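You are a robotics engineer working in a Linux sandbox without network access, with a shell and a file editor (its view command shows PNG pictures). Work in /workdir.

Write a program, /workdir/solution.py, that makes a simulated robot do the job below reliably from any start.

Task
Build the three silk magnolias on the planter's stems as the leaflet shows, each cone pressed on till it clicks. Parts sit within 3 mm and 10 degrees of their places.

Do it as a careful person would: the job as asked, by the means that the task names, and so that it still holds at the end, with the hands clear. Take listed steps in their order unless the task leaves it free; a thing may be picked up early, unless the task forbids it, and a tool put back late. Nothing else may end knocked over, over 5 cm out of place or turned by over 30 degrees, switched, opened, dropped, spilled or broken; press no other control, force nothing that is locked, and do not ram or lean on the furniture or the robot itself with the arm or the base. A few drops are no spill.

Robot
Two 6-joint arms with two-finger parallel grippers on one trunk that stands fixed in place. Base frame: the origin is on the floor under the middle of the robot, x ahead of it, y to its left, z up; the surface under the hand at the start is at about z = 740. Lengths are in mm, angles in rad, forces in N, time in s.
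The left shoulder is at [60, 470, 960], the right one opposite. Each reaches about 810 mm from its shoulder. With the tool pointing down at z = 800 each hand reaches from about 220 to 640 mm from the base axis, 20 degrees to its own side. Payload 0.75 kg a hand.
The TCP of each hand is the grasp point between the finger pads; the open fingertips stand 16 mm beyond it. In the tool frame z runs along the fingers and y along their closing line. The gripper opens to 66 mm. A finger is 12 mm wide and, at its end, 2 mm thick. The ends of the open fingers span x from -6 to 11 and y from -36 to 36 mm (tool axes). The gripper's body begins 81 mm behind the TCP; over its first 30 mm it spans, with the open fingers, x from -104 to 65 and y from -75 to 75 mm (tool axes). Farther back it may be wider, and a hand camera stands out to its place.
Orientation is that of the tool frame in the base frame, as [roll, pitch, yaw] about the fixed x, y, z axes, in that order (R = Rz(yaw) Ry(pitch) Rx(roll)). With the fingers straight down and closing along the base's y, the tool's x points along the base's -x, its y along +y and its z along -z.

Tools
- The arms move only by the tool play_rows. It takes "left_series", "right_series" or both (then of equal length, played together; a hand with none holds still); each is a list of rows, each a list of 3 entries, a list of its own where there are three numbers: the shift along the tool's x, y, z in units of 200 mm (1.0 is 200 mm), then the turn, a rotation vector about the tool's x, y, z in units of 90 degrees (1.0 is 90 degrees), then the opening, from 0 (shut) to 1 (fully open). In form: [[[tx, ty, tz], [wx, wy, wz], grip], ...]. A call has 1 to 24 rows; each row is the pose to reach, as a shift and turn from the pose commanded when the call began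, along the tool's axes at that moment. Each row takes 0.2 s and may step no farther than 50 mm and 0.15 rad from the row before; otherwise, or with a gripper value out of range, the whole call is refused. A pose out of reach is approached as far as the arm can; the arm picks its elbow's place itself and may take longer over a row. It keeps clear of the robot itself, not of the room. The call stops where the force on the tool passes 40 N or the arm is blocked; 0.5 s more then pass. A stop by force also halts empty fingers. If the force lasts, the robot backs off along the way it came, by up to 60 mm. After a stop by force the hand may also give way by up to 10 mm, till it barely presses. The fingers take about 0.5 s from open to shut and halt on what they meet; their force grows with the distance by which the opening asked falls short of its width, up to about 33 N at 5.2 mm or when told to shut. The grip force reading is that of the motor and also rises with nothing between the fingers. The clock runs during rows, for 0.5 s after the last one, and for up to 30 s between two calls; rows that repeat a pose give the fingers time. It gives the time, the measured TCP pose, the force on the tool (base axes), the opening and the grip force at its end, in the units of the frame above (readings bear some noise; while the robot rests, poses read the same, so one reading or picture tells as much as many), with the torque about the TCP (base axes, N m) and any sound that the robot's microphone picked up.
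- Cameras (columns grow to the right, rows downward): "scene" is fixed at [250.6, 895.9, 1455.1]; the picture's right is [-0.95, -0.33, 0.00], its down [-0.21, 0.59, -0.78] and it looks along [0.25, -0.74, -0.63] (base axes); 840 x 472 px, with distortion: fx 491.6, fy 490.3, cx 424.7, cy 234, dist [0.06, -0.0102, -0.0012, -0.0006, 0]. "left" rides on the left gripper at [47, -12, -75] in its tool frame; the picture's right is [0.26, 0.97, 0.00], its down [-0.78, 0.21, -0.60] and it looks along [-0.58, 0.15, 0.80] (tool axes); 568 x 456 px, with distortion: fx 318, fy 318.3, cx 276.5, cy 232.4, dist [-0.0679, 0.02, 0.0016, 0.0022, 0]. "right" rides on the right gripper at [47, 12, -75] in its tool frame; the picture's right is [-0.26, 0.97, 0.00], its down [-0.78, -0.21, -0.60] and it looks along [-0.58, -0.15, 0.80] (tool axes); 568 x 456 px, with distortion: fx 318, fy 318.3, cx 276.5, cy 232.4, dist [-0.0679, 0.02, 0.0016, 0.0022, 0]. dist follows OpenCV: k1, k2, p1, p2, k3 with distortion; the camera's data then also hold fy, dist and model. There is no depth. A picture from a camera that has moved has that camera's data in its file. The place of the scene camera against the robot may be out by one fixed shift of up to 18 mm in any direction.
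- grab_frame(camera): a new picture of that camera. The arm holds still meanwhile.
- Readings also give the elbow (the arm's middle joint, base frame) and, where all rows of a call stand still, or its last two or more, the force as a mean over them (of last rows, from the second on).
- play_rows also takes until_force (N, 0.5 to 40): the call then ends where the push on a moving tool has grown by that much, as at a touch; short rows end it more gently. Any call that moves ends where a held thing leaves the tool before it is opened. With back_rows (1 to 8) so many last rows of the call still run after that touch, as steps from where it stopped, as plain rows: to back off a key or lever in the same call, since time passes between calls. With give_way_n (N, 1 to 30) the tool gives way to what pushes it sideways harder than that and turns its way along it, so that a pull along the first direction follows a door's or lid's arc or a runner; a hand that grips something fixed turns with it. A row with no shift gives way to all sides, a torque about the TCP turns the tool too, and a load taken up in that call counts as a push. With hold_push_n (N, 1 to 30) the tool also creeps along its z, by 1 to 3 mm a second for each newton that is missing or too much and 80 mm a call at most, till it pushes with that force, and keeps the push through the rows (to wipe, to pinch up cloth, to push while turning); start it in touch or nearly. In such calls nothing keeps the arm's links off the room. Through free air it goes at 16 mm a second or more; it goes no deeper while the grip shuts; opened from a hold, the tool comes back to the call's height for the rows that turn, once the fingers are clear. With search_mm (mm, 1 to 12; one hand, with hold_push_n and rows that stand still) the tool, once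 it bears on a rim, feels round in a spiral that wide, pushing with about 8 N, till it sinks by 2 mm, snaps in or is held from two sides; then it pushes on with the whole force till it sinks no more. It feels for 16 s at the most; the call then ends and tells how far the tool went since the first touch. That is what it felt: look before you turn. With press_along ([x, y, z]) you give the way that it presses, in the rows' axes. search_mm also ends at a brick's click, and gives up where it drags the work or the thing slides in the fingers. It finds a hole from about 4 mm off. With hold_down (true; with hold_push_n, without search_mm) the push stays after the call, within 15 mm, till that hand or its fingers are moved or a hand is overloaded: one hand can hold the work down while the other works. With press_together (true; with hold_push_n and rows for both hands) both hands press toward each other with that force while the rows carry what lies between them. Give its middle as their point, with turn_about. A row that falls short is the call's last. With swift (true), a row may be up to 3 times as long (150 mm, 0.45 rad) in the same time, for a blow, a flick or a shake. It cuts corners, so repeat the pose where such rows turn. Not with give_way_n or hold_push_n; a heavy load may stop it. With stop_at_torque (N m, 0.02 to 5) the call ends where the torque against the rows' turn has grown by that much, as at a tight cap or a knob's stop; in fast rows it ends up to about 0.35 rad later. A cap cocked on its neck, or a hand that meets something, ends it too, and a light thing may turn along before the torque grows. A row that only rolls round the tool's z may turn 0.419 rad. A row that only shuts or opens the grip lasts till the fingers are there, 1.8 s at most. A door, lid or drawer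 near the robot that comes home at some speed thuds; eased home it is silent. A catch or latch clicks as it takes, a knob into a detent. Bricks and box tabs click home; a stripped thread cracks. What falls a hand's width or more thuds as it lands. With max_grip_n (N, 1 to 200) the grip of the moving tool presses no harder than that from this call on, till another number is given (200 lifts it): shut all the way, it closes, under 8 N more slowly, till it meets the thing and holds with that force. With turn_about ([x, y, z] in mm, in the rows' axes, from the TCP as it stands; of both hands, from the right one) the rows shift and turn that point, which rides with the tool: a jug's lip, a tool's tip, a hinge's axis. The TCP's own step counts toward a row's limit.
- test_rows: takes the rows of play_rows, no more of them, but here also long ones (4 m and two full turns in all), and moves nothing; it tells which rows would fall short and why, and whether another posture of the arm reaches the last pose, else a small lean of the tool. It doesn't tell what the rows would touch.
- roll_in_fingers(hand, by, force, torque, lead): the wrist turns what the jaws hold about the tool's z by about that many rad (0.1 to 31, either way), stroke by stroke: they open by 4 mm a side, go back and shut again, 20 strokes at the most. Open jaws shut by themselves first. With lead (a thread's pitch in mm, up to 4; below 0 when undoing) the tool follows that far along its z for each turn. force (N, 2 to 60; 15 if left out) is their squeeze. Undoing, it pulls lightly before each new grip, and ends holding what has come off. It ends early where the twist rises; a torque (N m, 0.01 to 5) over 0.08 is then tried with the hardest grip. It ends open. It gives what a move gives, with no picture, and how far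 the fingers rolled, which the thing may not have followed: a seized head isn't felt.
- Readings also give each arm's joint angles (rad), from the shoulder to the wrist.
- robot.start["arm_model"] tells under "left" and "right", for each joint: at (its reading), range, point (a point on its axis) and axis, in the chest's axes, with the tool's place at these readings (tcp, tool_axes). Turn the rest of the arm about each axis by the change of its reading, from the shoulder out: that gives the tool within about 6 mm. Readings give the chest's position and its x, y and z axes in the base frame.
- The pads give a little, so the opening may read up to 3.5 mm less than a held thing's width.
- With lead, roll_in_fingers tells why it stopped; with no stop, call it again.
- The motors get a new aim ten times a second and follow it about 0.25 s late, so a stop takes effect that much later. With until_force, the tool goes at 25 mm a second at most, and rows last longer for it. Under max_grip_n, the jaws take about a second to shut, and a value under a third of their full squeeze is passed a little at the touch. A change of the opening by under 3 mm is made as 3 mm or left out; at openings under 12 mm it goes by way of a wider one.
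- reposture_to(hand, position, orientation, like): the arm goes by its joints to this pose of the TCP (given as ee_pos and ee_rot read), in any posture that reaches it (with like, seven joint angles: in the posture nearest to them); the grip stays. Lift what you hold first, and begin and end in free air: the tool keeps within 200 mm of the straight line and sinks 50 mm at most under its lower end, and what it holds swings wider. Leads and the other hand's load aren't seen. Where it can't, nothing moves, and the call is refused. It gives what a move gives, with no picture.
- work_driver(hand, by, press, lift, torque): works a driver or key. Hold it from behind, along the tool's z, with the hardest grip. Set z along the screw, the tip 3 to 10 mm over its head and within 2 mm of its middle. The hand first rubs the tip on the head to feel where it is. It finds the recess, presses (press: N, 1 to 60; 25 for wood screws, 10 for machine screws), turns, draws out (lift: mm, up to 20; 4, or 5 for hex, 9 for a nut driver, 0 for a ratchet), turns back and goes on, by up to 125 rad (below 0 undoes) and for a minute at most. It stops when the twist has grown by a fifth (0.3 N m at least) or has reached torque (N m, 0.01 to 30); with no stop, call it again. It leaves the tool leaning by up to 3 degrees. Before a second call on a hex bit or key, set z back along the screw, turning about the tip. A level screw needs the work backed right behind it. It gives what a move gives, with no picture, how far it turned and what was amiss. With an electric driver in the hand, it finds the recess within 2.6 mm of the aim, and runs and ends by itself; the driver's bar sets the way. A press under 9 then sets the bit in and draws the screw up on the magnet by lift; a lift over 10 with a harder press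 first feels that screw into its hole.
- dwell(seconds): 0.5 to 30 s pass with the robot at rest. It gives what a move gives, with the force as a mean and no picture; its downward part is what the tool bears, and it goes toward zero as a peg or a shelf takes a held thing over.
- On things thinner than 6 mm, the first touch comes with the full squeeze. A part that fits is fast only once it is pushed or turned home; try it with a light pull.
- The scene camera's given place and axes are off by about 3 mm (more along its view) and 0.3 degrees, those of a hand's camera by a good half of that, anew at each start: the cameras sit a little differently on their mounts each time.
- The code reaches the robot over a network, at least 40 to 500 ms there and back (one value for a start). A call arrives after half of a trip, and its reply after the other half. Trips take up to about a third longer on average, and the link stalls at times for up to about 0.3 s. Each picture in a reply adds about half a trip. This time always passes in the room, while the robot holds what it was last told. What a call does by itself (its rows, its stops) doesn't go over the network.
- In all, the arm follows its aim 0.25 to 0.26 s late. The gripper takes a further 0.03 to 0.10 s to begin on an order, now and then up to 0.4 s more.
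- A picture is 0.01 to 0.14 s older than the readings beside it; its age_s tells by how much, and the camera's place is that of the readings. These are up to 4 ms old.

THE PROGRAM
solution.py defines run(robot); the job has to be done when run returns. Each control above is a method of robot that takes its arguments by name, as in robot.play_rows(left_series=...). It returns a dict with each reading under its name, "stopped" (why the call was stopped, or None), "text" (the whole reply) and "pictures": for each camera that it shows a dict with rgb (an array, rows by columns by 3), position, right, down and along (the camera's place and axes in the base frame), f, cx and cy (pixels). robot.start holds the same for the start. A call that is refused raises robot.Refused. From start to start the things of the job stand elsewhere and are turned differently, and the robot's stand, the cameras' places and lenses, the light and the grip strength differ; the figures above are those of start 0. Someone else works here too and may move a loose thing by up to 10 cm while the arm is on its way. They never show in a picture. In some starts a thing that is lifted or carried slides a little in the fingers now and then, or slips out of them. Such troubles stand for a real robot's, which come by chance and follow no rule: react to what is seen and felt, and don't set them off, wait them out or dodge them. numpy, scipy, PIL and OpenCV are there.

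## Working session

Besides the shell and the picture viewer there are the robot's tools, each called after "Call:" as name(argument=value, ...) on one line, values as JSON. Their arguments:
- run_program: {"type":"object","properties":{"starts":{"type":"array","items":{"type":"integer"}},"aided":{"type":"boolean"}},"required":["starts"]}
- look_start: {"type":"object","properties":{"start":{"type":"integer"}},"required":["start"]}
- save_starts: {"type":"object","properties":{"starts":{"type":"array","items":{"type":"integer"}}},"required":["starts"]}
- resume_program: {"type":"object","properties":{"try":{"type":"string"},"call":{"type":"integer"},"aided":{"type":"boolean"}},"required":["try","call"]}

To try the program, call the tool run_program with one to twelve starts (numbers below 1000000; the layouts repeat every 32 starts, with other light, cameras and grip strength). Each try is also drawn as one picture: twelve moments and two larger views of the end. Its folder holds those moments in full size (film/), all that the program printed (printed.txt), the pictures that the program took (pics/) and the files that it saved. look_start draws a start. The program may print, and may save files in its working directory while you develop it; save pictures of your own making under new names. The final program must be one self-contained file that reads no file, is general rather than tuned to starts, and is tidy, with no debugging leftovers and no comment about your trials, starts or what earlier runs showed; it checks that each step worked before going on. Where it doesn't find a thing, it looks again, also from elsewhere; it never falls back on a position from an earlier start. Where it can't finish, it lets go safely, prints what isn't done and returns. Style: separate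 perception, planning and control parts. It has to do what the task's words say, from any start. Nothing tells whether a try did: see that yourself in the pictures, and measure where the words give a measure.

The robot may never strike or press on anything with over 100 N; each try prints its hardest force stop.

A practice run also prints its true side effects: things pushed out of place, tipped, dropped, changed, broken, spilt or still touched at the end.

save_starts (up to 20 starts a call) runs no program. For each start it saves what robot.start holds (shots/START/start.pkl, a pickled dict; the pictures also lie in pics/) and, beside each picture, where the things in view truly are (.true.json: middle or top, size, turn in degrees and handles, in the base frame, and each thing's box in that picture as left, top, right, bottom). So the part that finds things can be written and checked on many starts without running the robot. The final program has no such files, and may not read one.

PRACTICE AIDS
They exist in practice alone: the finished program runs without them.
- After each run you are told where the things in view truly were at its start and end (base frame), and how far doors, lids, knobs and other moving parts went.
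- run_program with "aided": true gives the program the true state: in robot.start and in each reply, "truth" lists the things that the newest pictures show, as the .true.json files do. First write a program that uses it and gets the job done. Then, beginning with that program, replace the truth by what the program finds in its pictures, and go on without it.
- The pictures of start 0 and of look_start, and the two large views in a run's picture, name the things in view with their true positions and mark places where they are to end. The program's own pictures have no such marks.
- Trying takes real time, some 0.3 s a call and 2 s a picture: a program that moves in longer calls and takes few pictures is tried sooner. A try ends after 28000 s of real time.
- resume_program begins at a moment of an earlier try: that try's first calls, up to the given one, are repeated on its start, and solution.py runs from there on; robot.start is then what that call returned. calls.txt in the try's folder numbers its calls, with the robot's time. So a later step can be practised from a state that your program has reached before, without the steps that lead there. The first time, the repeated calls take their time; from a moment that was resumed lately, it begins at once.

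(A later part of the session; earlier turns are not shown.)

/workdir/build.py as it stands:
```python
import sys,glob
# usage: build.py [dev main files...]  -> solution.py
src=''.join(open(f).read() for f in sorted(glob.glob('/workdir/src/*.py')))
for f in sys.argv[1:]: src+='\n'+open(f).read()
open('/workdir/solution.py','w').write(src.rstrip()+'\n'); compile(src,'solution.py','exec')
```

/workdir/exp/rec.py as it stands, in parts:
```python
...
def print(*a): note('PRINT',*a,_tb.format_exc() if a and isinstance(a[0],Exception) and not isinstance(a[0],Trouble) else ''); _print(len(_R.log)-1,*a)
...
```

```bash
cd /workdir && export OMP_NUM_THREADS=1 && python3 - <<'E'
import glob,re,numpy as np
n=0
for d in sorted(glob.glob('runs/0*')):
    r=int(d[5:8])
    if r not in (19,20,21,22,23,25,32,39,41): continue
    try: N=[l.rstrip() for l in open(d+'/notes.txt') if l[0].isdigit()]
    except: continue
    idx=[k for k,l in enumerate(N) if ' MOVE ' in l or 'SHIFT' in l]+[len(N)]
    for a,b in zip(idx,idx[1:]):
        if 'MOVE cone' not in N[a] or '-> [' in N[a]: continue
        n+=1; seg=N[a:b]
        H=[re.search(r"hold \(array\(\[(.*?)\]\), '(.*?)'\) w (\S+)",l) for l in seg if ' hold (' in l]
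        H=[(np.linalg.norm(eval('['+m.group(1)+']')),float(m.group(2)),float(m.group(3))) for m in H]
        P=[l.split('PRINT')[1][:45] for l in seg if 'PRINT' in l]; snap=any('snap' in l for l in seg)
        if P or not snap or any(h[0]>2.0 or abs(h[1])>10 for h in H[:2]):
            print(d[5:],N[a].split()[0],' '.join('%.1f/%.0f/w%.1f'%h for h in H[:5]),'SNAP' if snap else '-',P)
print(n)
E
```

```text
019_start21 555 5.5/0/w12.6 2.4/0/w12.6 5.0/-0/w12.6 4.6/-0/w12.2 - [" the cone didn't click", ' the right arm was stopped: stopped in row 6 ', ' the right arm was stopped: stopped in row 4 ', ' the right arm was stopped: stopped in row 5 ', ' the right arm was stopped: stopped in row 4 ', ' the right arm was stopped: stopped in row 6 ', ' the right arm was stopped: stopped in row 5 ', ' the right arm was stopped: stopped in row 6 ', ' the right arm was stopped: stopped in row 5 ', ' the right arm was stopped: stopped in row 5 ', ' the right arm was stopped: stopped in row 6 ', ' the right arm was stopped: stopped in row 6 ', ' the right arm was stopped: stopped in row 6 ', ' the right arm was stopped: stopped in row 5 ', ' the right arm was stopped: stopped in row 6 ', ' the right arm was stopped: stopped in row 6 ', ' the right arm was stopped: stopped in row 6 ', ' the right arm was stopped: stopped in row 6 ', ' the right arm was stopped: stopped in row 5 ', ' the right arm was stopped: stopped in row 6 ', ' the right arm was stopped: stopped in row 4 ', ' the right arm was stopped: stopped in row 6 ', ' the right arm was stopped: stopped in row 2 ', ' the right arm was stopped: stopped in row 6 ', ' the right arm was stopped: stopped in row 6 ', ' the right arm was stopped: stopped in row 6 ', ' Not done: stem 1 still lacks: cone', ' Not done: stem 3 still lacks: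 cone', ' Not done: stem 2 still lacks: cone']
019_start23 307 0.4/-0/w14.7 0.0/0/w14.7 SNAP [' Not done: stem 2 still lacks: leaf pair, pin']
019_start3 567  - [' the right arm was stopped: stopped in row 1 ']
019_start3 623 0.2/-0/w13.7 4.9/0/w13.7 5.5/-0/w13.7 - [" the cone didn't click"]
019_start3 667  - [' the cone or its neighbours lie otherwise tha']
019_start3 673 0.4/0/w13.3 4.3/-0/w13.3 5.7/0/w13.3 - [" the cone didn't click"]
019_start3 715 0.7/-0/w13.5 6.0/0/w13.5 - [" the cone didn't click"]
019_start30 536  - [" a pin doesn't show in its stamen ring"]
019_start30 550  - [" a pin doesn't show in its stamen ring"]
019_start30 564  - [" a pin doesn't show in its stamen ring"]
019_start30 590  - [" a pin doesn't show in its stamen ring"]
019_start30 605  - [" a pin doesn't show in its stamen ring"]
019_start30 619  - [" a pin doesn't show in its stamen ring"]
019_start30 646  - [" a pin doesn't show in its stamen ring"]
019_start30 672  - [" a pin doesn't show in its stamen ring"]
019_start30 700  - [" a pin doesn't show in its stamen ring"]
019_start30 727  - [" a pin doesn't show in its stamen ring"]
020_start14 584 0.7/2/w14.6 0.5/3/w14.6 0.2/6/w14.6 SNAP [' Not done: stem 1 still lacks: narrow petal r']
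020_start21 595 2.4/5/w13.7 1.8/1/w13.7 1.7/-1/w13.7 SNAP []
021_start0 343 3.1/5/w13.3 2.9/5/w13.3 2.7/6/w13.3 SNAP [' Not done: stem 1 still lacks: leaf pair, wid']
021_start2 550  - [' the cone or its neighbours lie otherwise tha']
021_start2 555 5.7/4/w13.6 5.2/2/w13.6 5.3/1/w13.6 SNAP []
021_start2 637 2.2/2/w13.4 1.5/5/w13.4 1.3/8/w13.4 SNAP []
021_start3 553  - [' the right arm was stopped: stopped in row 1 ']
022_start32 466  - [' the cone or its neighbours lie otherwise tha']
022_start32 471 0.2/-1/w13.5 - [' the left arm was stopped: stopped in row 24 ']
022_start39 436  - [' the cone or its neighbours lie otherwise tha']
022_start39 489  - [' the cone or its neighbours lie otherwise tha']
022_start43 413  - [' the cone or its neighbours lie otherwise tha']
022_start46 533  - [' the cone or its neighbours lie otherwise tha']
022_start46 555 3.4/2/w13.5 2.6/-2/w13.5 2.6/-2/w13.5 SNAP []
022_start60 462 3.1/3/w13.2 2.9/-0/w13.2 2.9/-2/w13.2 3.1/-8/w13.2 - [" the cone didn't click"]
022_start60 512  - [' the cone or its neighbours lie otherwise tha']
022_start60 566 3.5/3/w13.2 3.4/4/w13.2 3.3/-5/w13.2 - [" the cone didn't click"]
023_start65 512 3.8/4/w13.5 3.6/4/w13.5 3.2/8/w13.5 SNAP []
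023_start67 503  - [' the cone or its neighbours lie otherwise tha']
023_start67 507  - [' the cone or its neighbours lie otherwise tha']
023_start67 556 7.8/7/w13.1 7.3/7/w13.1 7.6/6/w13.0 7.8/4/w13.0 8.2/-9/w13.0 - [" the cone won't go onto the pin"]
023_start67 649  - [' the cone or its neighbours lie otherwise tha']
023_start67 654 1.3/3/w13.9 - [' the cone sits too far askew in the fingers']
023_start70 638 3.3/-0/w13.8 3.0/2/w13.8 2.5/6/w13.8 SNAP []
025_start82 412 0.7/2/w14.5 2.6/1/w13.6 - [' the cone has shifted in the fingers']
025_start82 436  - [' the cone or its neighbours lie otherwise tha']
025_start83 514  - [' the cone or its neighbours lie otherwise tha']
025_start83 520 2.5/-2/w13.8 - [' the cone has shifted in the fingers']
025_start83 542 9.8/-6/w13.8 - [' the cone has shifted in the fingers']
025_start83 564  - [' the cone or its neighbours lie otherwise tha']
025_start83 570 6.0/4/w13.8 - [' the cone has shifted in the fingers']
025_start83 592 3.9/11/w13.6 3.7/10/w13.8 3.7/10/w13.8 SNAP []
025_start83 640  - [' the cone or its neighbours lie otherwise tha']
025_start83 645 11.0/8/w13.3 - [' the cone has shifted in the fingers']
025_start83 667 2.9/1/w13.6 - [' the cone has shifted in the fingers']
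025_start83 689  - [' the cone or its neighbours lie otherwise tha']
025_start85 515  - [' the cone or its neighbours lie otherwise tha']
025_start89 445 2.1/3/w13.9 2.2/2/w13.9 2.4/2/w13.9 - [' the cone has shifted in the fingers']
025_start89 553 3.2/4/w13.9 - [' the cone has shifted in the fingers']
025_start91 364  - [' the cone or its neighbours lie otherwise tha']
025_start91 369 4.0/3/w13.3 - [' the cone has shifted in the fingers']
025_start91 432 2.4/4/w13.7 1.7/2/w13.7 1.7/1/w13.7 SNAP []
032_start101 577 4.4/3/w13.0 - [' the cone has shifted in the fingers']
032_start101 595  - [' the cone or its neighbours lie otherwise tha']
032_start102 478 1.1/1/w13.7 0.8/-1/w13.7 0.9/-3/w13.7 SNAP [' Not done: stem 2 still lacks: pink narrow pe']
032_start93 442 4.7/2/w13.0 - [' the cone has shifted in the fingers']
032_start93 496 7.4/8/w12.3 - [' the cone has shifted in the fingers']
032_start93 514  - [' the cone or its neighbours lie otherwise tha']
032_start95 430 2.3/6/w14.1 1.4/1/w13.9 1.6/2/w13.9 SNAP []
032_start96 497 2.1/0/w13.6 1.7/-1/w13.6 1.5/-7/w13.3 1.6/-7/w13.3 SNAP []
032_start98 509  - [' the cone or its neighbours lie otherwise tha']
039_start109 539 3.8/2/w13.2 - [' the cone has shifted in the fingers']
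039_start111 452 2.1/3/w13.5 2.1/1/w13.5 2.1/0/w13.5 SNAP []
039_start111 479 2.6/1/w14.0 - [' the cone has shifted in the fingers']
041_start125 506 0.5/4/w13.6 3.4/7/w12.8 - [' the cone has shifted in the fingers', ' the right arm was stopped: stopped in row 6 ', ' Not done: stem 2 still lacks: cone']
295
```

```bash
cd /workdir && export OMP_NUM_THREADS=1 OPENBLAS_NUM_THREADS=1 && cp solution.py /tmp/sol_before.py && python3 build.py && cmp solution.py /tmp/sol_before.py && echo same && python3 lint.py; wc solution.py src/*; grep -n "open(\|pickle\|imwrite\|truth" solution.py | head; ls runs | tail -5
```

```text
same
never loaded: ['__init__', '__str__', '_']
undefined: set()
blank runs: [] single before banner []
  2792  15700 133836 solution.py
    17     73    560 src/00_head.py
   133    695   5341 src/10_kinematics.py
   306   1572  13123 src/20_camera.py
   436   2702  20575 src/30_parts.py
   131    743   5986 src/32_planter.py
    54    347   2930 src/35_calibrate.py
   145    787   7112 src/40_scene.py
   105    772   5844 src/50_room.py
   314   2007  16784 src/52_moves.py
   207   1273  11262 src/54_strategy.py
    52    379   3013 src/56_lookouts.py
   263   1490  13215 src/60_arm.py
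   421   2100  19742 src/62_hand.py
   208    760   8349 src/70_job.py
  5584  31400 267672 total
041_start124
041_start125
041_start126
041_start127
041_start128
```

Call:
run_program(starts=[129,130,131,132,133,134,135,136,137,138,139,140])

```text
start 129: the program ran to its end; ended at 1065 s after 529 calls; force stops 0; side effects: none; picture: runs/042_start129/film.png
truly, at the start (base frame, mm): stem planter middle [547.0, 29.0, 847.0], turned -120.0 degrees; leaf pair middle [559.0, 224.0, 746.0], turned -5.0 degrees; wide petal ring middle [333.0, 315.0, 751.0], turned -77.0 degrees; narrow petal ring middle [449.0, -382.0, 756.0], turned -101.0 degrees; stamen ring middle [325.0, 68.0, 745.0], turned -176.0 degrees; leaf pair middle [541.0, -196.0, 746.0], turned 43.0 degrees; wide petal ring middle [337.0, 181.0, 751.0], turned 2.0 degrees; narrow petal ring middle [563.0, -438.0, 756.0], turned -66.0 degrees; stamen ring middle [321.0, -50.0, 745.0], turned -170.0 degrees; leaf pair middle [599.0, -322.0, 746.0], turned -35.0 degrees; wide petal ring middle [510.0, 339.0, 751.0], turned -89.0 degrees; narrow petal ring middle [320.0, -226.0, 756.0], turned 48.0 degrees; stamen ring middle [441.0, 234.0, 745.0], turned 51.0 degrees; flower cone middle [414.0, -273.0, 748.0], turned -46.0 degrees; flower cone middle [380.0, -123.0, 748.0], turned 64.0 degrees; flower cone middle [376.0, 41.0, 748.0], turned -155.0 degrees
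truly, at the end (base frame, mm): stem planter middle [547.0, 29.0, 847.0], turned -120.0 degrees; leaf pair middle [609.0, 136.0, 861.0], turned 60.0 degrees; wide petal ring middle [609.0, 138.0, 878.0], turned 118.0 degrees; narrow petal ring middle [611.0, 136.0, 895.0], turned 1.0 degrees; stamen ring middle [548.0, 28.0, 941.0], turned -76.0 degrees; leaf pair middle [485.0, -79.0, 861.0], turned 59.0 degrees; wide petal ring middle [547.0, 30.0, 923.0], turned 118.0 degrees; narrow petal ring middle [549.0, 28.0, 940.0], turned -2.0 degrees; stamen ring middle [486.0, -78.0, 896.0], turned -91.0 degrees; leaf pair middle [548.0, 29.0, 906.0], turned 61.0 degrees; wide petal ring middle [487.0, -78.0, 878.0], turned -1.0 degrees; narrow petal ring middle [485.0, -79.0, 895.0], turned -120.0 degrees; stamen ring middle [610.0, 136.0, 896.0], turned 171.0 degrees; flower cone middle [485.0, -79.0, 914.0], turned 161.0 degrees; flower cone middle [547.0, 29.0, 959.0], turned -133.0 degrees; flower cone middle [609.0, 136.0, 914.0], turned 108.0 degrees
the narrow petal ring isn't where it was

start 130: the program ran to its end; ended at 971 s after 563 calls; force stops 0; side effects: none; picture: runs/042_start130/film.png
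truly, at the start (base frame, mm): stem planter middle [519.0, -53.0, 847.0], turned -94.0 degrees; leaf pair middle [654.0, 103.0, 746.0], turned -66.0 degrees; wide petal ring middle [344.0, 343.0, 751.0], turned -84.0 degrees; narrow petal ring middle [336.0, -279.0, 756.0], turned -61.0 degrees; stamen ring middle [416.0, -102.0, 745.0], turned -79.0 degrees; leaf pair middle [498.0, -279.0, 746.0], turned 6.0 degrees; wide petal ring middle [358.0, 182.0, 751.0], turned -57.0 degrees; narrow petal ring middle [484.0, -410.0, 756.0], turned -114.0 degrees; stamen ring middle [289.0, -75.0, 745.0], turned 174.0 degrees; leaf pair middle [647.0, -254.0, 746.0], turned 103.0 degrees; wide petal ring middle [537.0, 202.0, 751.0], turned -172.0 degrees; narrow petal ring middle [316.0, -165.0, 756.0], turned 78.0 degrees; stamen ring middle [355.0, 78.0, 745.0], turned -78.0 degrees; flower cone middle [628.0, -36.0, 748.0], turned -147.0 degrees; flower cone middle [360.0, 12.0, 748.0], turned -30.0 degrees; flower cone middle [409.0, -47.0, 748.0], turned -73.0 degrees
truly, at the end (base frame, mm): stem planter middle [481.0, -15.0, 847.0], turned -113.0 degrees; leaf pair middle [530.0, 99.0, 861.0], turned 64.0 degrees; wide petal ring middle [532.0, 99.0, 878.0], turned 2.0 degrees; narrow petal ring middle [432.0, -128.0, 895.0], turned 127.0 degrees; stamen ring middle [433.0, -129.0, 896.0], turned -66.0 degrees; leaf pair middle [433.0, -129.0, 861.0], turned -112.0 degrees; wide petal ring middle [480.0, -14.0, 923.0], turned 126.0 degrees; narrow petal ring middle [480.0, -13.0, 940.0], turned 127.0 degrees; stamen ring middle [482.0, -14.0, 941.0], turned 0.0 degrees; leaf pair middle [482.0, -14.0, 906.0], turned 68.0 degrees; wide petal ring middle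 [433.0, -130.0, 878.0], turned -110.0 degrees; narrow petal ring middle [530.0, 100.0, 895.0], turned 125.0 degrees; stamen ring middle [530.0, 100.0, 896.0], turned -174.0 degrees; flower cone middle [433.0, -129.0, 914.0], turned -28.0 degrees; flower cone middle [530.0, 99.0, 914.0], turned 60.0 degrees; flower cone middle [481.0, -15.0, 959.0], turned -141.0 degrees
the left arm was stopped: stopped in row 6 (left hand): the held thing left the tool; the commanded pose is now the measured one

start 131: the program ran to its end; ended at 1058 s after 588 calls; force stops 0; side effects: none; picture: runs/042_start131/film.png
truly, at the start (base frame, mm): stem planter middle [605.0, -79.0, 847.0], turned -106.0 degrees; leaf pair middle [571.0, 152.0, 746.0], turned -49.0 degrees; wide petal ring middle [458.0, 295.0, 751.0], turned 90.0 degrees; narrow petal ring middle [340.0, -261.0, 756.0], turned -84.0 degrees; stamen ring middle [396.0, -149.0, 745.0], turned -54.0 degrees; leaf pair middle [620.0, -292.0, 746.0], turned -168.0 degrees; wide petal ring middle [414.0, 160.0, 751.0], turned -76.0 degrees; narrow petal ring middle [551.0, -431.0, 756.0], turned 55.0 degrees; stamen ring middle [329.0, -85.0, 745.0], turned -88.0 degrees; leaf pair middle [760.0, -372.0, 746.0], turned 38.0 degrees; wide petal ring middle [597.0, 280.0, 751.0], turned 6.0 degrees; narrow petal ring middle [471.0, -307.0, 756.0], turned -19.0 degrees; stamen ring middle [396.0, 30.0, 745.0], turned 140.0 degrees; flower cone middle [449.0, -201.0, 748.0], turned -166.0 degrees; flower cone middle [424.0, -83.0, 748.0], turned -118.0 degrees; flower cone middle [489.0, -28.0, 748.0], turned 103.0 degrees
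truly, at the end (base frame, mm): stem planter middle [581.0, -67.0, 847.0], turned -94.0 degrees; leaf pair middle [590.0, 57.0, 861.0], turned -94.0 degrees; wide petal ring middle [590.0, 55.0, 878.0], turned -94.0 degrees; narrow petal ring middle [571.0, -189.0, 895.0], turned 143.0 degrees; stamen ring middle [581.0, -66.0, 941.0], turned 96.0 degrees; leaf pair middle [572.0, -190.0, 861.0], turned -93.0 degrees; wide petal ring middle [582.0, -68.0, 923.0], turned -93.0 degrees; narrow petal ring middle [581.0, -66.0, 940.0], turned 147.0 degrees; stamen ring middle [591.0, 57.0, 896.0], turned -53.0 degrees; leaf pair middle [581.0, -66.0, 906.0], turned 87.0 degrees; wide petal ring middle [571.0, -189.0, 878.0], turned 146.0 degrees; narrow petal ring middle [590.0, 57.0, 895.0], turned 145.0 degrees; stamen ring middle [572.0, -190.0, 896.0], turned 124.0 degrees; flower cone middle [572.0, -190.0, 914.0], turned -100.0 degrees; flower cone middle [591.0, 57.0, 914.0], turned 92.0 degrees; flower cone middle [581.0, -67.0, 959.0], turned -142.0 degrees
the right arm was stopped: stopped in row 17 (right hand): the held thing left the tool; the commanded pose is now the measured one
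the cone has shifted in the fingers

start 132: the program ran to its end; ended at 898 s after 560 calls; force stops 0; side effects: none; picture: runs/042_start132/film.png
truly, at the start (base frame, mm): stem planter middle [570.0, 82.0, 847.0], turned -79.0 degrees; leaf pair middle [526.0, 295.0, 746.0], turned -42.0 degrees; wide petal ring middle [361.0, 400.0, 751.0], turned 167.0 degrees; narrow petal ring middle [364.0, -255.0, 756.0], turned 15.0 degrees; stamen ring middle [443.0, 147.0, 745.0], turned 88.0 degrees; leaf pair middle [413.0, 18.0, 746.0], turned -11.0 degrees; wide petal ring middle [342.0, 228.0, 751.0], turned -155.0 degrees; narrow petal ring middle [518.0, -274.0, 756.0], turned 158.0 degrees; stamen ring middle [470.0, -114.0, 745.0], turned -174.0 degrees; leaf pair middle [677.0, -180.0, 746.0], turned -103.0 degrees; wide petal ring middle [563.0, 433.0, 751.0], turned -86.0 degrees; narrow petal ring middle [317.0, -144.0, 756.0], turned -75.0 degrees; stamen ring middle [537.0, -95.0, 745.0], turned -160.0 degrees; flower cone middle [306.0, -20.0, 748.0], turned -97.0 degrees; flower cone middle [296.0, 49.0, 748.0], turned 84.0 degrees; flower cone middle [464.0, -197.0, 748.0], turned -28.0 degrees
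truly, at the end (base frame, mm): stem planter middle [570.0, 82.0, 847.0], turned -79.0 degrees; leaf pair middle [570.0, 81.0, 906.0], turned -78.0 degrees; wide petal ring middle [546.0, 201.0, 878.0], turned -82.0 degrees; narrow petal ring middle [594.0, -39.0, 895.0], turned 159.0 degrees; stamen ring middle [546.0, 203.0, 896.0], turned -51.0 degrees; leaf pair middle [546.0, 203.0, 861.0], turned -78.0 degrees; wide petal ring middle [572.0, 83.0, 923.0], turned 43.0 degrees; narrow petal ring middle [569.0, 82.0, 940.0], turned 162.0 degrees; stamen ring middle [596.0, -40.0, 896.0], turned 138.0 degrees; leaf pair middle [596.0, -40.0, 861.0], turned -79.0 degrees; wide petal ring middle [594.0, -39.0, 878.0], turned 160.0 degrees; narrow petal ring middle [546.0, 202.0, 895.0], turned -80.0 degrees; stamen ring middle [570.0, 82.0, 941.0], turned 132.0 degrees; flower cone middle [570.0, 82.0, 959.0], turned -126.0 degrees; flower cone middle [546.0, 203.0, 914.0], turned 117.0 degrees; flower cone middle [595.0, -40.0, 914.0], turned -113.0 degrees
the fingers missed the leaf pair
the leaf pair isn't where it was

start 133: the program ran to its end; ended at 1089 s after 599 calls; force stops 0; side effects: none; picture: runs/042_start133/film.png
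truly, at the start (base frame, mm): stem planter middle [520.0, 71.0, 847.0], turned -1.0 degrees; leaf pair middle [634.0, 276.0, 746.0], turned -113.0 degrees; wide petal ring middle [315.0, 433.0, 751.0], turned -146.0 degrees; narrow petal ring middle [319.0, -288.0, 756.0], turned -147.0 degrees; stamen ring middle [567.0, 178.0, 745.0], turned 83.0 degrees; leaf pair middle [597.0, -226.0, 746.0], turned 83.0 degrees; wide petal ring middle [350.0, 275.0, 751.0], turned -88.0 degrees; narrow petal ring middle [478.0, -217.0, 756.0], turned -95.0 degrees; stamen ring middle [545.0, 282.0, 745.0], turned 4.0 degrees; leaf pair middle [489.0, -311.0, 746.0], turned 161.0 degrees; wide petal ring middle [490.0, 424.0, 751.0], turned -101.0 degrees; narrow petal ring middle [354.0, -173.0, 756.0], turned -169.0 degrees; stamen ring middle [471.0, -18.0, 745.0], turned -51.0 degrees; flower cone middle [530.0, -10.0, 748.0], turned 156.0 degrees; flower cone middle [318.0, -79.0, 748.0], turned 107.0 degrees; flower cone middle [483.0, 189.0, 748.0], turned -39.0 degrees
truly, at the end (base frame, mm): stem planter middle [479.0, 83.0, 847.0], turned 16.0 degrees; leaf pair middle [598.0, 117.0, 861.0], turned -165.0 degrees; wide petal ring middle [360.0, 51.0, 878.0], turned 77.0 degrees; narrow petal ring middle [597.0, 115.0, 895.0], turned -166.0 degrees; stamen ring middle [360.0, 49.0, 896.0], turned 128.0 degrees; leaf pair middle [479.0, 83.0, 906.0], turned -164.0 degrees; wide petal ring middle [479.0, 84.0, 923.0], turned 74.0 degrees; narrow petal ring middle [480.0, 82.0, 940.0], turned -47.0 degrees; stamen ring middle [599.0, 116.0, 896.0], turned 29.0 degrees; leaf pair middle [359.0, 49.0, 861.0], turned 16.0 degrees; wide petal ring middle [599.0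, 118.0, 878.0], turned 73.0 degrees; narrow petal ring middle [360.0, 51.0, 895.0], turned 78.0 degrees; stamen ring middle [479.0, 83.0, 941.0], turned -66.0 degrees; flower cone middle [598.0, 116.0, 914.0], turned 121.0 degrees; flower cone middle [359.0, 49.0, 914.0], turned 159.0 degrees; flower cone middle [479.0, 83.0, 959.0], turned 97.0 degrees

start 134: the program ran to its end; ended at 1107 s after 579 calls; force stops 0; side effects: none; picture: runs/042_start134/film.png
truly, at the start (base frame, mm): stem planter middle [523.0, 117.0, 847.0], turned 91.0 degrees; leaf pair middle [629.0, 257.0, 746.0], turned 119.0 degrees; wide petal ring middle [388.0, 446.0, 751.0], turned 89.0 degrees; narrow petal ring middle [378.0, -180.0, 756.0], turned 22.0 degrees; stamen ring middle [446.0, -12.0, 745.0], turned -35.0 degrees; leaf pair middle [521.0, -124.0, 746.0], turned 100.0 degrees; wide petal ring middle [362.0, 296.0, 751.0], turned -9.0 degrees; narrow petal ring middle [726.0, -260.0, 756.0], turned -74.0 degrees; stamen ring middle [306.0, -10.0, 745.0], turned -28.0 degrees; leaf pair middle [626.0, -208.0, 746.0], turned -84.0 degrees; wide petal ring middle [546.0, 433.0, 751.0], turned -8.0 degrees; narrow petal ring middle [407.0, 159.0, 756.0], turned -156.0 degrees; stamen ring middle [430.0, 37.0, 745.0], turned 98.0 degrees; flower cone middle [385.0, -17.0, 748.0], turned 117.0 degrees; flower cone middle [619.0, 52.0, 748.0], turned -30.0 degrees; flower cone middle [447.0, -285.0, 748.0], turned -41.0 degrees
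truly, at the end (base frame, mm): stem planter middle [456.0, 107.0, 847.0], turned 95.0 degrees; leaf pair middle [445.0, 230.0, 861.0], turned 94.0 degrees; wide petal ring middle [443.0, 231.0, 878.0], turned 152.0 degrees; narrow petal ring middle [467.0, -18.0, 895.0], turned -87.0 degrees; stamen ring middle [467.0, -17.0, 896.0], turned 13.0 degrees; leaf pair middle [467.0, -17.0, 861.0], turned 97.0 degrees; wide petal ring middle [457.0, 107.0, 923.0], turned 36.0 degrees; narrow petal ring middle [456.0, 106.0, 940.0], turned -84.0 degrees; stamen ring middle [445.0, 230.0, 896.0], turned 16.0 degrees; leaf pair middle [456.0, 106.0, 906.0], turned -84.0 degrees; wide petal ring middle [468.0, -16.0, 878.0], turned 36.0 degrees; narrow petal ring middle [446.0, 231.0, 895.0], turned 34.0 degrees; stamen ring middle [456.0, 106.0, 941.0], turned 76.0 degrees; flower cone middle [444.0, 230.0, 914.0], turned 72.0 degrees; flower cone middle [456.0, 107.0, 959.0], turned -173.0 degrees; flower cone middle [467.0, -17.0, 914.0], turned -78.0 degrees
the stamen ring isn't where it was

start 135: the program ran to its end; ended at 785 s after 496 calls; force stops 0; side effects: none; picture: runs/042_start135/film.png
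truly, at the start (base frame, mm): stem planter middle [518.0, 29.0, 847.0], turned -156.0 degrees; leaf pair middle [587.0, 243.0, 746.0], turned 121.0 degrees; wide petal ring middle [325.0, 452.0, 751.0], turned 6.0 degrees; narrow petal ring middle [461.0, -342.0, 756.0], turned 170.0 degrees; stamen ring middle [303.0, 201.0, 745.0], turned 156.0 degrees; leaf pair middle [605.0, -151.0, 746.0], turned 8.0 degrees; wide petal ring middle [381.0, 307.0, 751.0], turned -67.0 degrees; narrow petal ring middle [336.0, -129.0, 756.0], turned 163.0 degrees; stamen ring middle [276.0, 8.0, 745.0], turned 25.0 degrees; leaf pair middle [673.0, -242.0, 746.0], turned -26.0 degrees; wide petal ring middle [680.0, 433.0, 751.0], turned 33.0 degrees; narrow petal ring middle [305.0, 94.0, 756.0], turned -113.0 degrees; stamen ring middle [379.0, -241.0, 745.0], turned -173.0 degrees; flower cone middle [471.0, -162.0, 748.0], turned -144.0 degrees; flower cone middle [464.0, -249.0, 748.0], turned -106.0 degrees; flower cone middle [466.0, -100.0, 748.0], turned -175.0 degrees
truly, at the end (base frame, mm): stem planter middle [518.0, 29.0, 847.0], turned -156.0 degrees; leaf pair middle [632.0, 79.0, 861.0], turned 23.0 degrees; wide petal ring middle [404.0, -22.0, 878.0], turned -156.0 degrees; narrow petal ring middle [407.0, -22.0, 895.0], turned -35.0 degrees; stamen ring middle [632.0, 79.0, 896.0], turned -33.0 degrees; leaf pair middle [405.0, -21.0, 861.0], turned 24.0 degrees; wide petal ring middle [519.0, 31.0, 923.0], turned 83.0 degrees; narrow petal ring middle [518.0, 30.0, 940.0], turned 83.0 degrees; stamen ring middle [519.0, 29.0, 941.0], turned 109.0 degrees; leaf pair middle [518.0, 30.0, 906.0], turned 23.0 degrees; wide petal ring middle [633.0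, 78.0, 878.0], turned -38.0 degrees; narrow petal ring middle [633.0, 79.0, 895.0], turned -39.0 degrees; stamen ring middle [405.0, -21.0, 896.0], turned 5.0 degrees; flower cone middle [632.0, 79.0, 914.0], turned 137.0 degrees; flower cone middle [405.0, -21.0, 914.0], turned 166.0 degrees; flower cone middle [518.0, 29.0, 959.0], turned -93.0 degrees

start 136: the program ran to its end; ended at 848 s after 509 calls; force stops 0; side effects: none; picture: runs/042_start136/film.png
truly, at the start (base frame, mm): stem planter middle [572.0, 67.0, 847.0], turned -89.0 degrees; leaf pair middle [506.0, 343.0, 746.0], turned 0.0 degrees; wide petal ring middle [367.0, 432.0, 751.0], turned -99.0 degrees; narrow petal ring middle [315.0, -264.0, 756.0], turned -110.0 degrees; stamen ring middle [496.0, -16.0, 745.0], turned 172.0 degrees; leaf pair middle [513.0, -212.0, 746.0], turned -5.0 degrees; wide petal ring middle [396.0, 239.0, 751.0], turned 86.0 degrees; narrow petal ring middle [446.0, -312.0, 756.0], turned -104.0 degrees; stamen ring middle [378.0, 51.0, 745.0], turned -40.0 degrees; leaf pair middle [660.0, -235.0, 746.0], turned 120.0 degrees; wide petal ring middle [570.0, 438.0, 751.0], turned -101.0 degrees; narrow petal ring middle [349.0, -134.0, 756.0], turned 12.0 degrees; stamen ring middle [475.0, 71.0, 745.0], turned 85.0 degrees; flower cone middle [446.0, -150.0, 748.0], turned -35.0 degrees; flower cone middle [277.0, -57.0, 748.0], turned 153.0 degrees; flower cone middle [396.0, -11.0, 748.0], turned -112.0 degrees
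truly, at the end (base frame, mm): stem planter middle [572.0, 67.0, 847.0], turned -89.0 degrees; leaf pair middle [571.0, 191.0, 861.0], turned 90.0 degrees; wide petal ring middle [572.0, 191.0, 878.0], turned 30.0 degrees; narrow petal ring middle [571.0, 189.0, 895.0], turned -88.0 degrees; stamen ring middle [573.0, 67.0, 941.0], turned 140.0 degrees; leaf pair middle [572.0, 67.0, 906.0], turned -88.0 degrees; wide petal ring middle [571.0, 67.0, 923.0], turned 153.0 degrees; narrow petal ring middle [572.0, 65.0, 940.0], turned -85.0 degrees; stamen ring middle [571.0, 191.0, 896.0], turned 37.0 degrees; leaf pair middle [574.0, -57.0, 861.0], turned 91.0 degrees; wide petal ring middle [574.0, -58.0, 878.0], turned -88.0 degrees; narrow petal ring middle [573.0, -57.0, 895.0], turned 150.0 degrees; stamen ring middle [575.0, -57.0, 896.0], turned 117.0 degrees; flower cone middle [574.0, -57.0, 914.0], turned -110.0 degrees; flower cone middle [572.0, 67.0, 959.0], turned -172.0 degrees; flower cone middle [570.0, 191.0, 914.0], turned 109.0 degrees
the pink narrow petal ring sits too far askew in the fingers

start 137: the program ran to its end; ended at 945 s after 539 calls; force stops 0; side effects: none; picture: runs/042_start137/film.png
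truly, at the start (base frame, mm): stem planter middle [526.0, -18.0, 847.0], turned -89.0 degrees; leaf pair middle [521.0, 205.0, 746.0], turned 140.0 degrees; wide petal ring middle [324.0, 339.0, 751.0], turned 175.0 degrees; narrow petal ring middle [389.0, -375.0, 756.0], turned 88.0 degrees; stamen ring middle [441.0, -28.0, 745.0], turned 133.0 degrees; leaf pair middle [472.0, -270.0, 746.0], turned 5.0 degrees; wide petal ring middle [352.0, 190.0, 751.0], turned -56.0 degrees; narrow petal ring middle [508.0, -369.0, 756.0], turned -13.0 degrees; stamen ring middle [438.0, -135.0, 745.0], turned 108.0 degrees; leaf pair middle [762.0, -382.0, 746.0], turned -41.0 degrees; wide petal ring middle [506.0, 339.0, 751.0], turned -99.0 degrees; narrow petal ring middle [340.0, -228.0, 756.0], turned 143.0 degrees; stamen ring middle [553.0, -199.0, 745.0], turned 80.0 degrees; flower cone middle [324.0, -36.0, 748.0], turned -55.0 degrees; flower cone middle [651.0, -288.0, 748.0], turned -40.0 degrees; flower cone middle [323.0, 14.0, 748.0], turned -14.0 degrees
truly, at the end (base frame, mm): stem planter middle [526.0, -18.0, 847.0], turned -89.0 degrees; leaf pair middle [525.0, 106.0, 861.0], turned 94.0 degrees; wide petal ring middle [526.0, 106.0, 878.0], turned 30.0 degrees; narrow petal ring middle [528.0, -144.0, 895.0], turned -86.0 degrees; stamen ring middle [525.0, 106.0, 896.0], turned 41.0 degrees; leaf pair middle [528.0, -142.0, 861.0], turned -84.0 degrees; wide petal ring middle [524.0, -18.0, 923.0], turned 151.0 degrees; narrow petal ring middle [525.0, -18.0, 940.0], turned 151.0 degrees; stamen ring middle [526.0, -19.0, 941.0], turned 178.0 degrees; leaf pair middle [526.0, -18.0, 906.0], turned -89.0 degrees; wide petal ring middle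 [528.0, -144.0, 878.0], turned -85.0 degrees; narrow petal ring middle [523.0, 106.0, 895.0], turned 152.0 degrees; stamen ring middle [528.0, -142.0, 896.0], turned 72.0 degrees; flower cone middle [527.0, -142.0, 914.0], turned -77.0 degrees; flower cone middle [526.0, -18.0, 959.0], turned -136.0 degrees; flower cone middle [524.0, 106.0, 914.0], turned 57.0 degrees
the cone has shifted in the fingers

start 138: the program ran to its end; ended at 866 s after 533 calls; force stops 0; side effects: none; picture: runs/042_start138/film.png
truly, at the start (base frame, mm): stem planter middle [568.0, -78.0, 847.0], turned -108.0 degrees; leaf pair middle [501.0, 184.0, 746.0], turned -151.0 degrees; wide petal ring middle [456.0, 335.0, 751.0], turned -86.0 degrees; narrow petal ring middle [340.0, -423.0, 756.0], turned 49.0 degrees; stamen ring middle [368.0, -108.0, 745.0], turned -98.0 degrees; leaf pair middle [425.0, 58.0, 746.0], turned 100.0 degrees; wide petal ring middle [314.0, 168.0, 751.0], turned -13.0 degrees; narrow petal ring middle [502.0, -336.0, 756.0], turned -130.0 degrees; stamen ring middle [522.0, 102.0, 745.0], turned 142.0 degrees; leaf pair middle [751.0, -337.0, 746.0], turned -133.0 degrees; wide petal ring middle [588.0, 352.0, 751.0], turned -179.0 degrees; narrow petal ring middle [326.0, -231.0, 756.0], turned -1.0 degrees; stamen ring middle [600.0, 127.0, 745.0], turned -102.0 degrees; flower cone middle [369.0, 49.0, 748.0], turned 105.0 degrees; flower cone middle [333.0, -312.0, 748.0], turned -54.0 degrees; flower cone middle [309.0, -91.0, 748.0], turned -63.0 degrees
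truly, at the end (base frame, mm): stem planter middle [548.0, -67.0, 847.0], turned -98.0 degrees; leaf pair middle [566.0, 56.0, 861.0], turned 82.0 degrees; wide petal ring middle [565.0, 57.0, 878.0], turned 142.0 degrees; narrow petal ring middle [566.0, 55.0, 895.0], turned -99.0 degrees; stamen ring middle [531.0, -189.0, 896.0], turned 47.0 degrees; leaf pair middle [531.0, -189.0, 861.0], turned 81.0 degrees; wide petal ring middle [548.0, -68.0, 923.0], turned -98.0 degrees; narrow petal ring middle [548.0, -66.0, 940.0], turned 144.0 degrees; stamen ring middle [548.0, -66.0, 941.0], turned -97.0 degrees; leaf pair middle [548.0, -66.0, 906.0], turned -98.0 degrees; wide petal ring middle [529.0, -188.0, 878.0], turned 141.0 degrees; narrow petal ring middle [530.0, -188.0, 895.0], turned 137.0 degrees; stamen ring middle [567.0, 56.0, 896.0], turned -112.0 degrees; flower cone middle [566.0, 56.0, 914.0], turned 130.0 degrees; flower cone middle [530.0, -189.0, 914.0], turned -98.0 degrees; flower cone middle [548.0, -67.0, 959.0], turned -171.0 degrees

start 139: the program ran to its end; ended at 1055 s after 550 calls; force stops 0; side effects: none; picture: runs/042_start139/film.png
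truly, at the start (base frame, mm): stem planter middle [531.0, 17.0, 847.0], turned -91.0 degrees; leaf pair middle [524.0, 237.0, 746.0], turned -3.0 degrees; wide petal ring middle [402.0, 335.0, 751.0], turned -85.0 degrees; narrow petal ring middle [335.0, -323.0, 756.0], turned -122.0 degrees; stamen ring middle [635.0, 160.0, 745.0], turned -112.0 degrees; leaf pair middle [610.0, -251.0, 746.0], turned 3.0 degrees; wide petal ring middle [333.0, 198.0, 751.0], turned 79.0 degrees; narrow petal ring middle [481.0, -363.0, 756.0], turned -158.0 degrees; stamen ring middle [425.0, 190.0, 745.0], turned -25.0 degrees; leaf pair middle [621.0, -364.0, 746.0], turned -116.0 degrees; wide petal ring middle [665.0, 338.0, 751.0], turned -73.0 degrees; narrow petal ring middle [375.0, -49.0, 756.0], turned -83.0 degrees; stamen ring middle [453.0, 128.0, 745.0], turned 72.0 degrees; flower cone middle [627.0, -34.0, 748.0], turned 0.0 degrees; flower cone middle [452.0, -213.0, 748.0], turned 155.0 degrees; flower cone middle [391.0, -130.0, 748.0], turned 157.0 degrees
truly, at the end (base frame, mm): stem planter middle [492.0, 14.0, 847.0], turned -108.0 degrees; leaf pair middle [529.0, 132.0, 861.0], turned 71.0 degrees; wide petal ring middle [531.0, 132.0, 878.0], turned 11.0 degrees; narrow petal ring middle [453.0, -104.0, 895.0], turned 131.0 degrees; stamen ring middle [529.0, 132.0, 896.0], turned -116.0 degrees; leaf pair middle [455.0, -104.0, 861.0], turned 73.0 degrees; wide petal ring middle [491.0, 12.0, 923.0], turned -108.0 degrees; narrow petal ring middle [492.0, 14.0, 940.0], turned 11.0 degrees; stamen ring middle [454.0, -104.0, 896.0], turned -114.0 degrees; leaf pair middle [492.0, 14.0, 906.0], turned -108.0 degrees; wide petal ring middle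 [454.0, -106.0, 878.0], turned -107.0 degrees; narrow petal ring middle [529.0, 130.0, 895.0], turned -108.0 degrees; stamen ring middle [492.0, 13.0, 941.0], turned 41.0 degrees; flower cone middle [454.0, -105.0, 914.0], turned -80.0 degrees; flower cone middle [529.0, 132.0, 914.0], turned 54.0 degrees; flower cone middle [492.0, 14.0, 959.0], turned -133.0 degrees
the fingers missed the cone
the cone isn't where it was
the narrow petal ring isn't where it was

start 140: the program ran to its end; ended at 995 s after 538 calls; force stops 0; side effects: none; picture: runs/042_start140/film.png
truly, at the start (base frame, mm): stem planter middle [578.0, -69.0, 847.0], turned -80.0 degrees; leaf pair middle [602.0, 161.0, 746.0], turned 118.0 degrees; wide petal ring middle [402.0, 338.0, 751.0], turned -92.0 degrees; narrow petal ring middle [400.0, -416.0, 756.0], turned -88.0 degrees; stamen ring middle [453.0, 33.0, 745.0], turned -62.0 degrees; leaf pair middle [734.0, -253.0, 746.0], turned 123.0 degrees; wide petal ring middle [405.0, 191.0, 751.0], turned -67.0 degrees; narrow petal ring middle [551.0, -378.0, 756.0], turned 20.0 degrees; stamen ring middle [437.0, -126.0, 745.0], turned 131.0 degrees; leaf pair middle [647.0, -344.0, 746.0], turned -86.0 degrees; wide petal ring middle [545.0, 318.0, 751.0], turned -90.0 degrees; narrow petal ring middle [379.0, -300.0, 756.0], turned 41.0 degrees; stamen ring middle [333.0, -134.0, 745.0], turned 32.0 degrees; flower cone middle [422.0, 83.0, 748.0], turned -59.0 degrees; flower cone middle [465.0, -242.0, 748.0], turned -27.0 degrees; flower cone middle [473.0, -302.0, 748.0], turned 86.0 degrees
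truly, at the end (base frame, mm): stem planter middle [578.0, -69.0, 847.0], turned -80.0 degrees; leaf pair middle [558.0, 53.0, 861.0], turned 99.0 degrees; wide petal ring middle [559.0, 55.0, 878.0], turned 40.0 degrees; narrow petal ring middle [598.0, -191.0, 895.0], turned 160.0 degrees; stamen ring middle [558.0, 53.0, 896.0], turned -107.0 degrees; leaf pair middle [600.0, -191.0, 861.0], turned 104.0 degrees; wide petal ring middle [577.0, -68.0, 923.0], turned 159.0 degrees; narrow petal ring middle [577.0, -68.0, 940.0], turned 160.0 degrees; stamen ring middle [578.0, -69.0, 941.0], turned 175.0 degrees; leaf pair middle [578.0, -69.0, 906.0], turned -78.0 degrees; wide petal ring middle [600.0, -193.0, 878.0], turned -76.0 degrees; narrow petal ring middle [557.0, 54.0, 895.0], turned 159.0 degrees; stamen ring middle [599.0, -191.0, 896.0], turned -144.0 degrees; flower cone middle [557.0, 53.0, 914.0], turned 128.0 degrees; flower cone middle [599.0, -191.0, 914.0], turned -77.0 degrees; flower cone middle [578.0, -69.0, 959.0], turned 172.0 degrees
the pink wide petal ring isn't where it was
```

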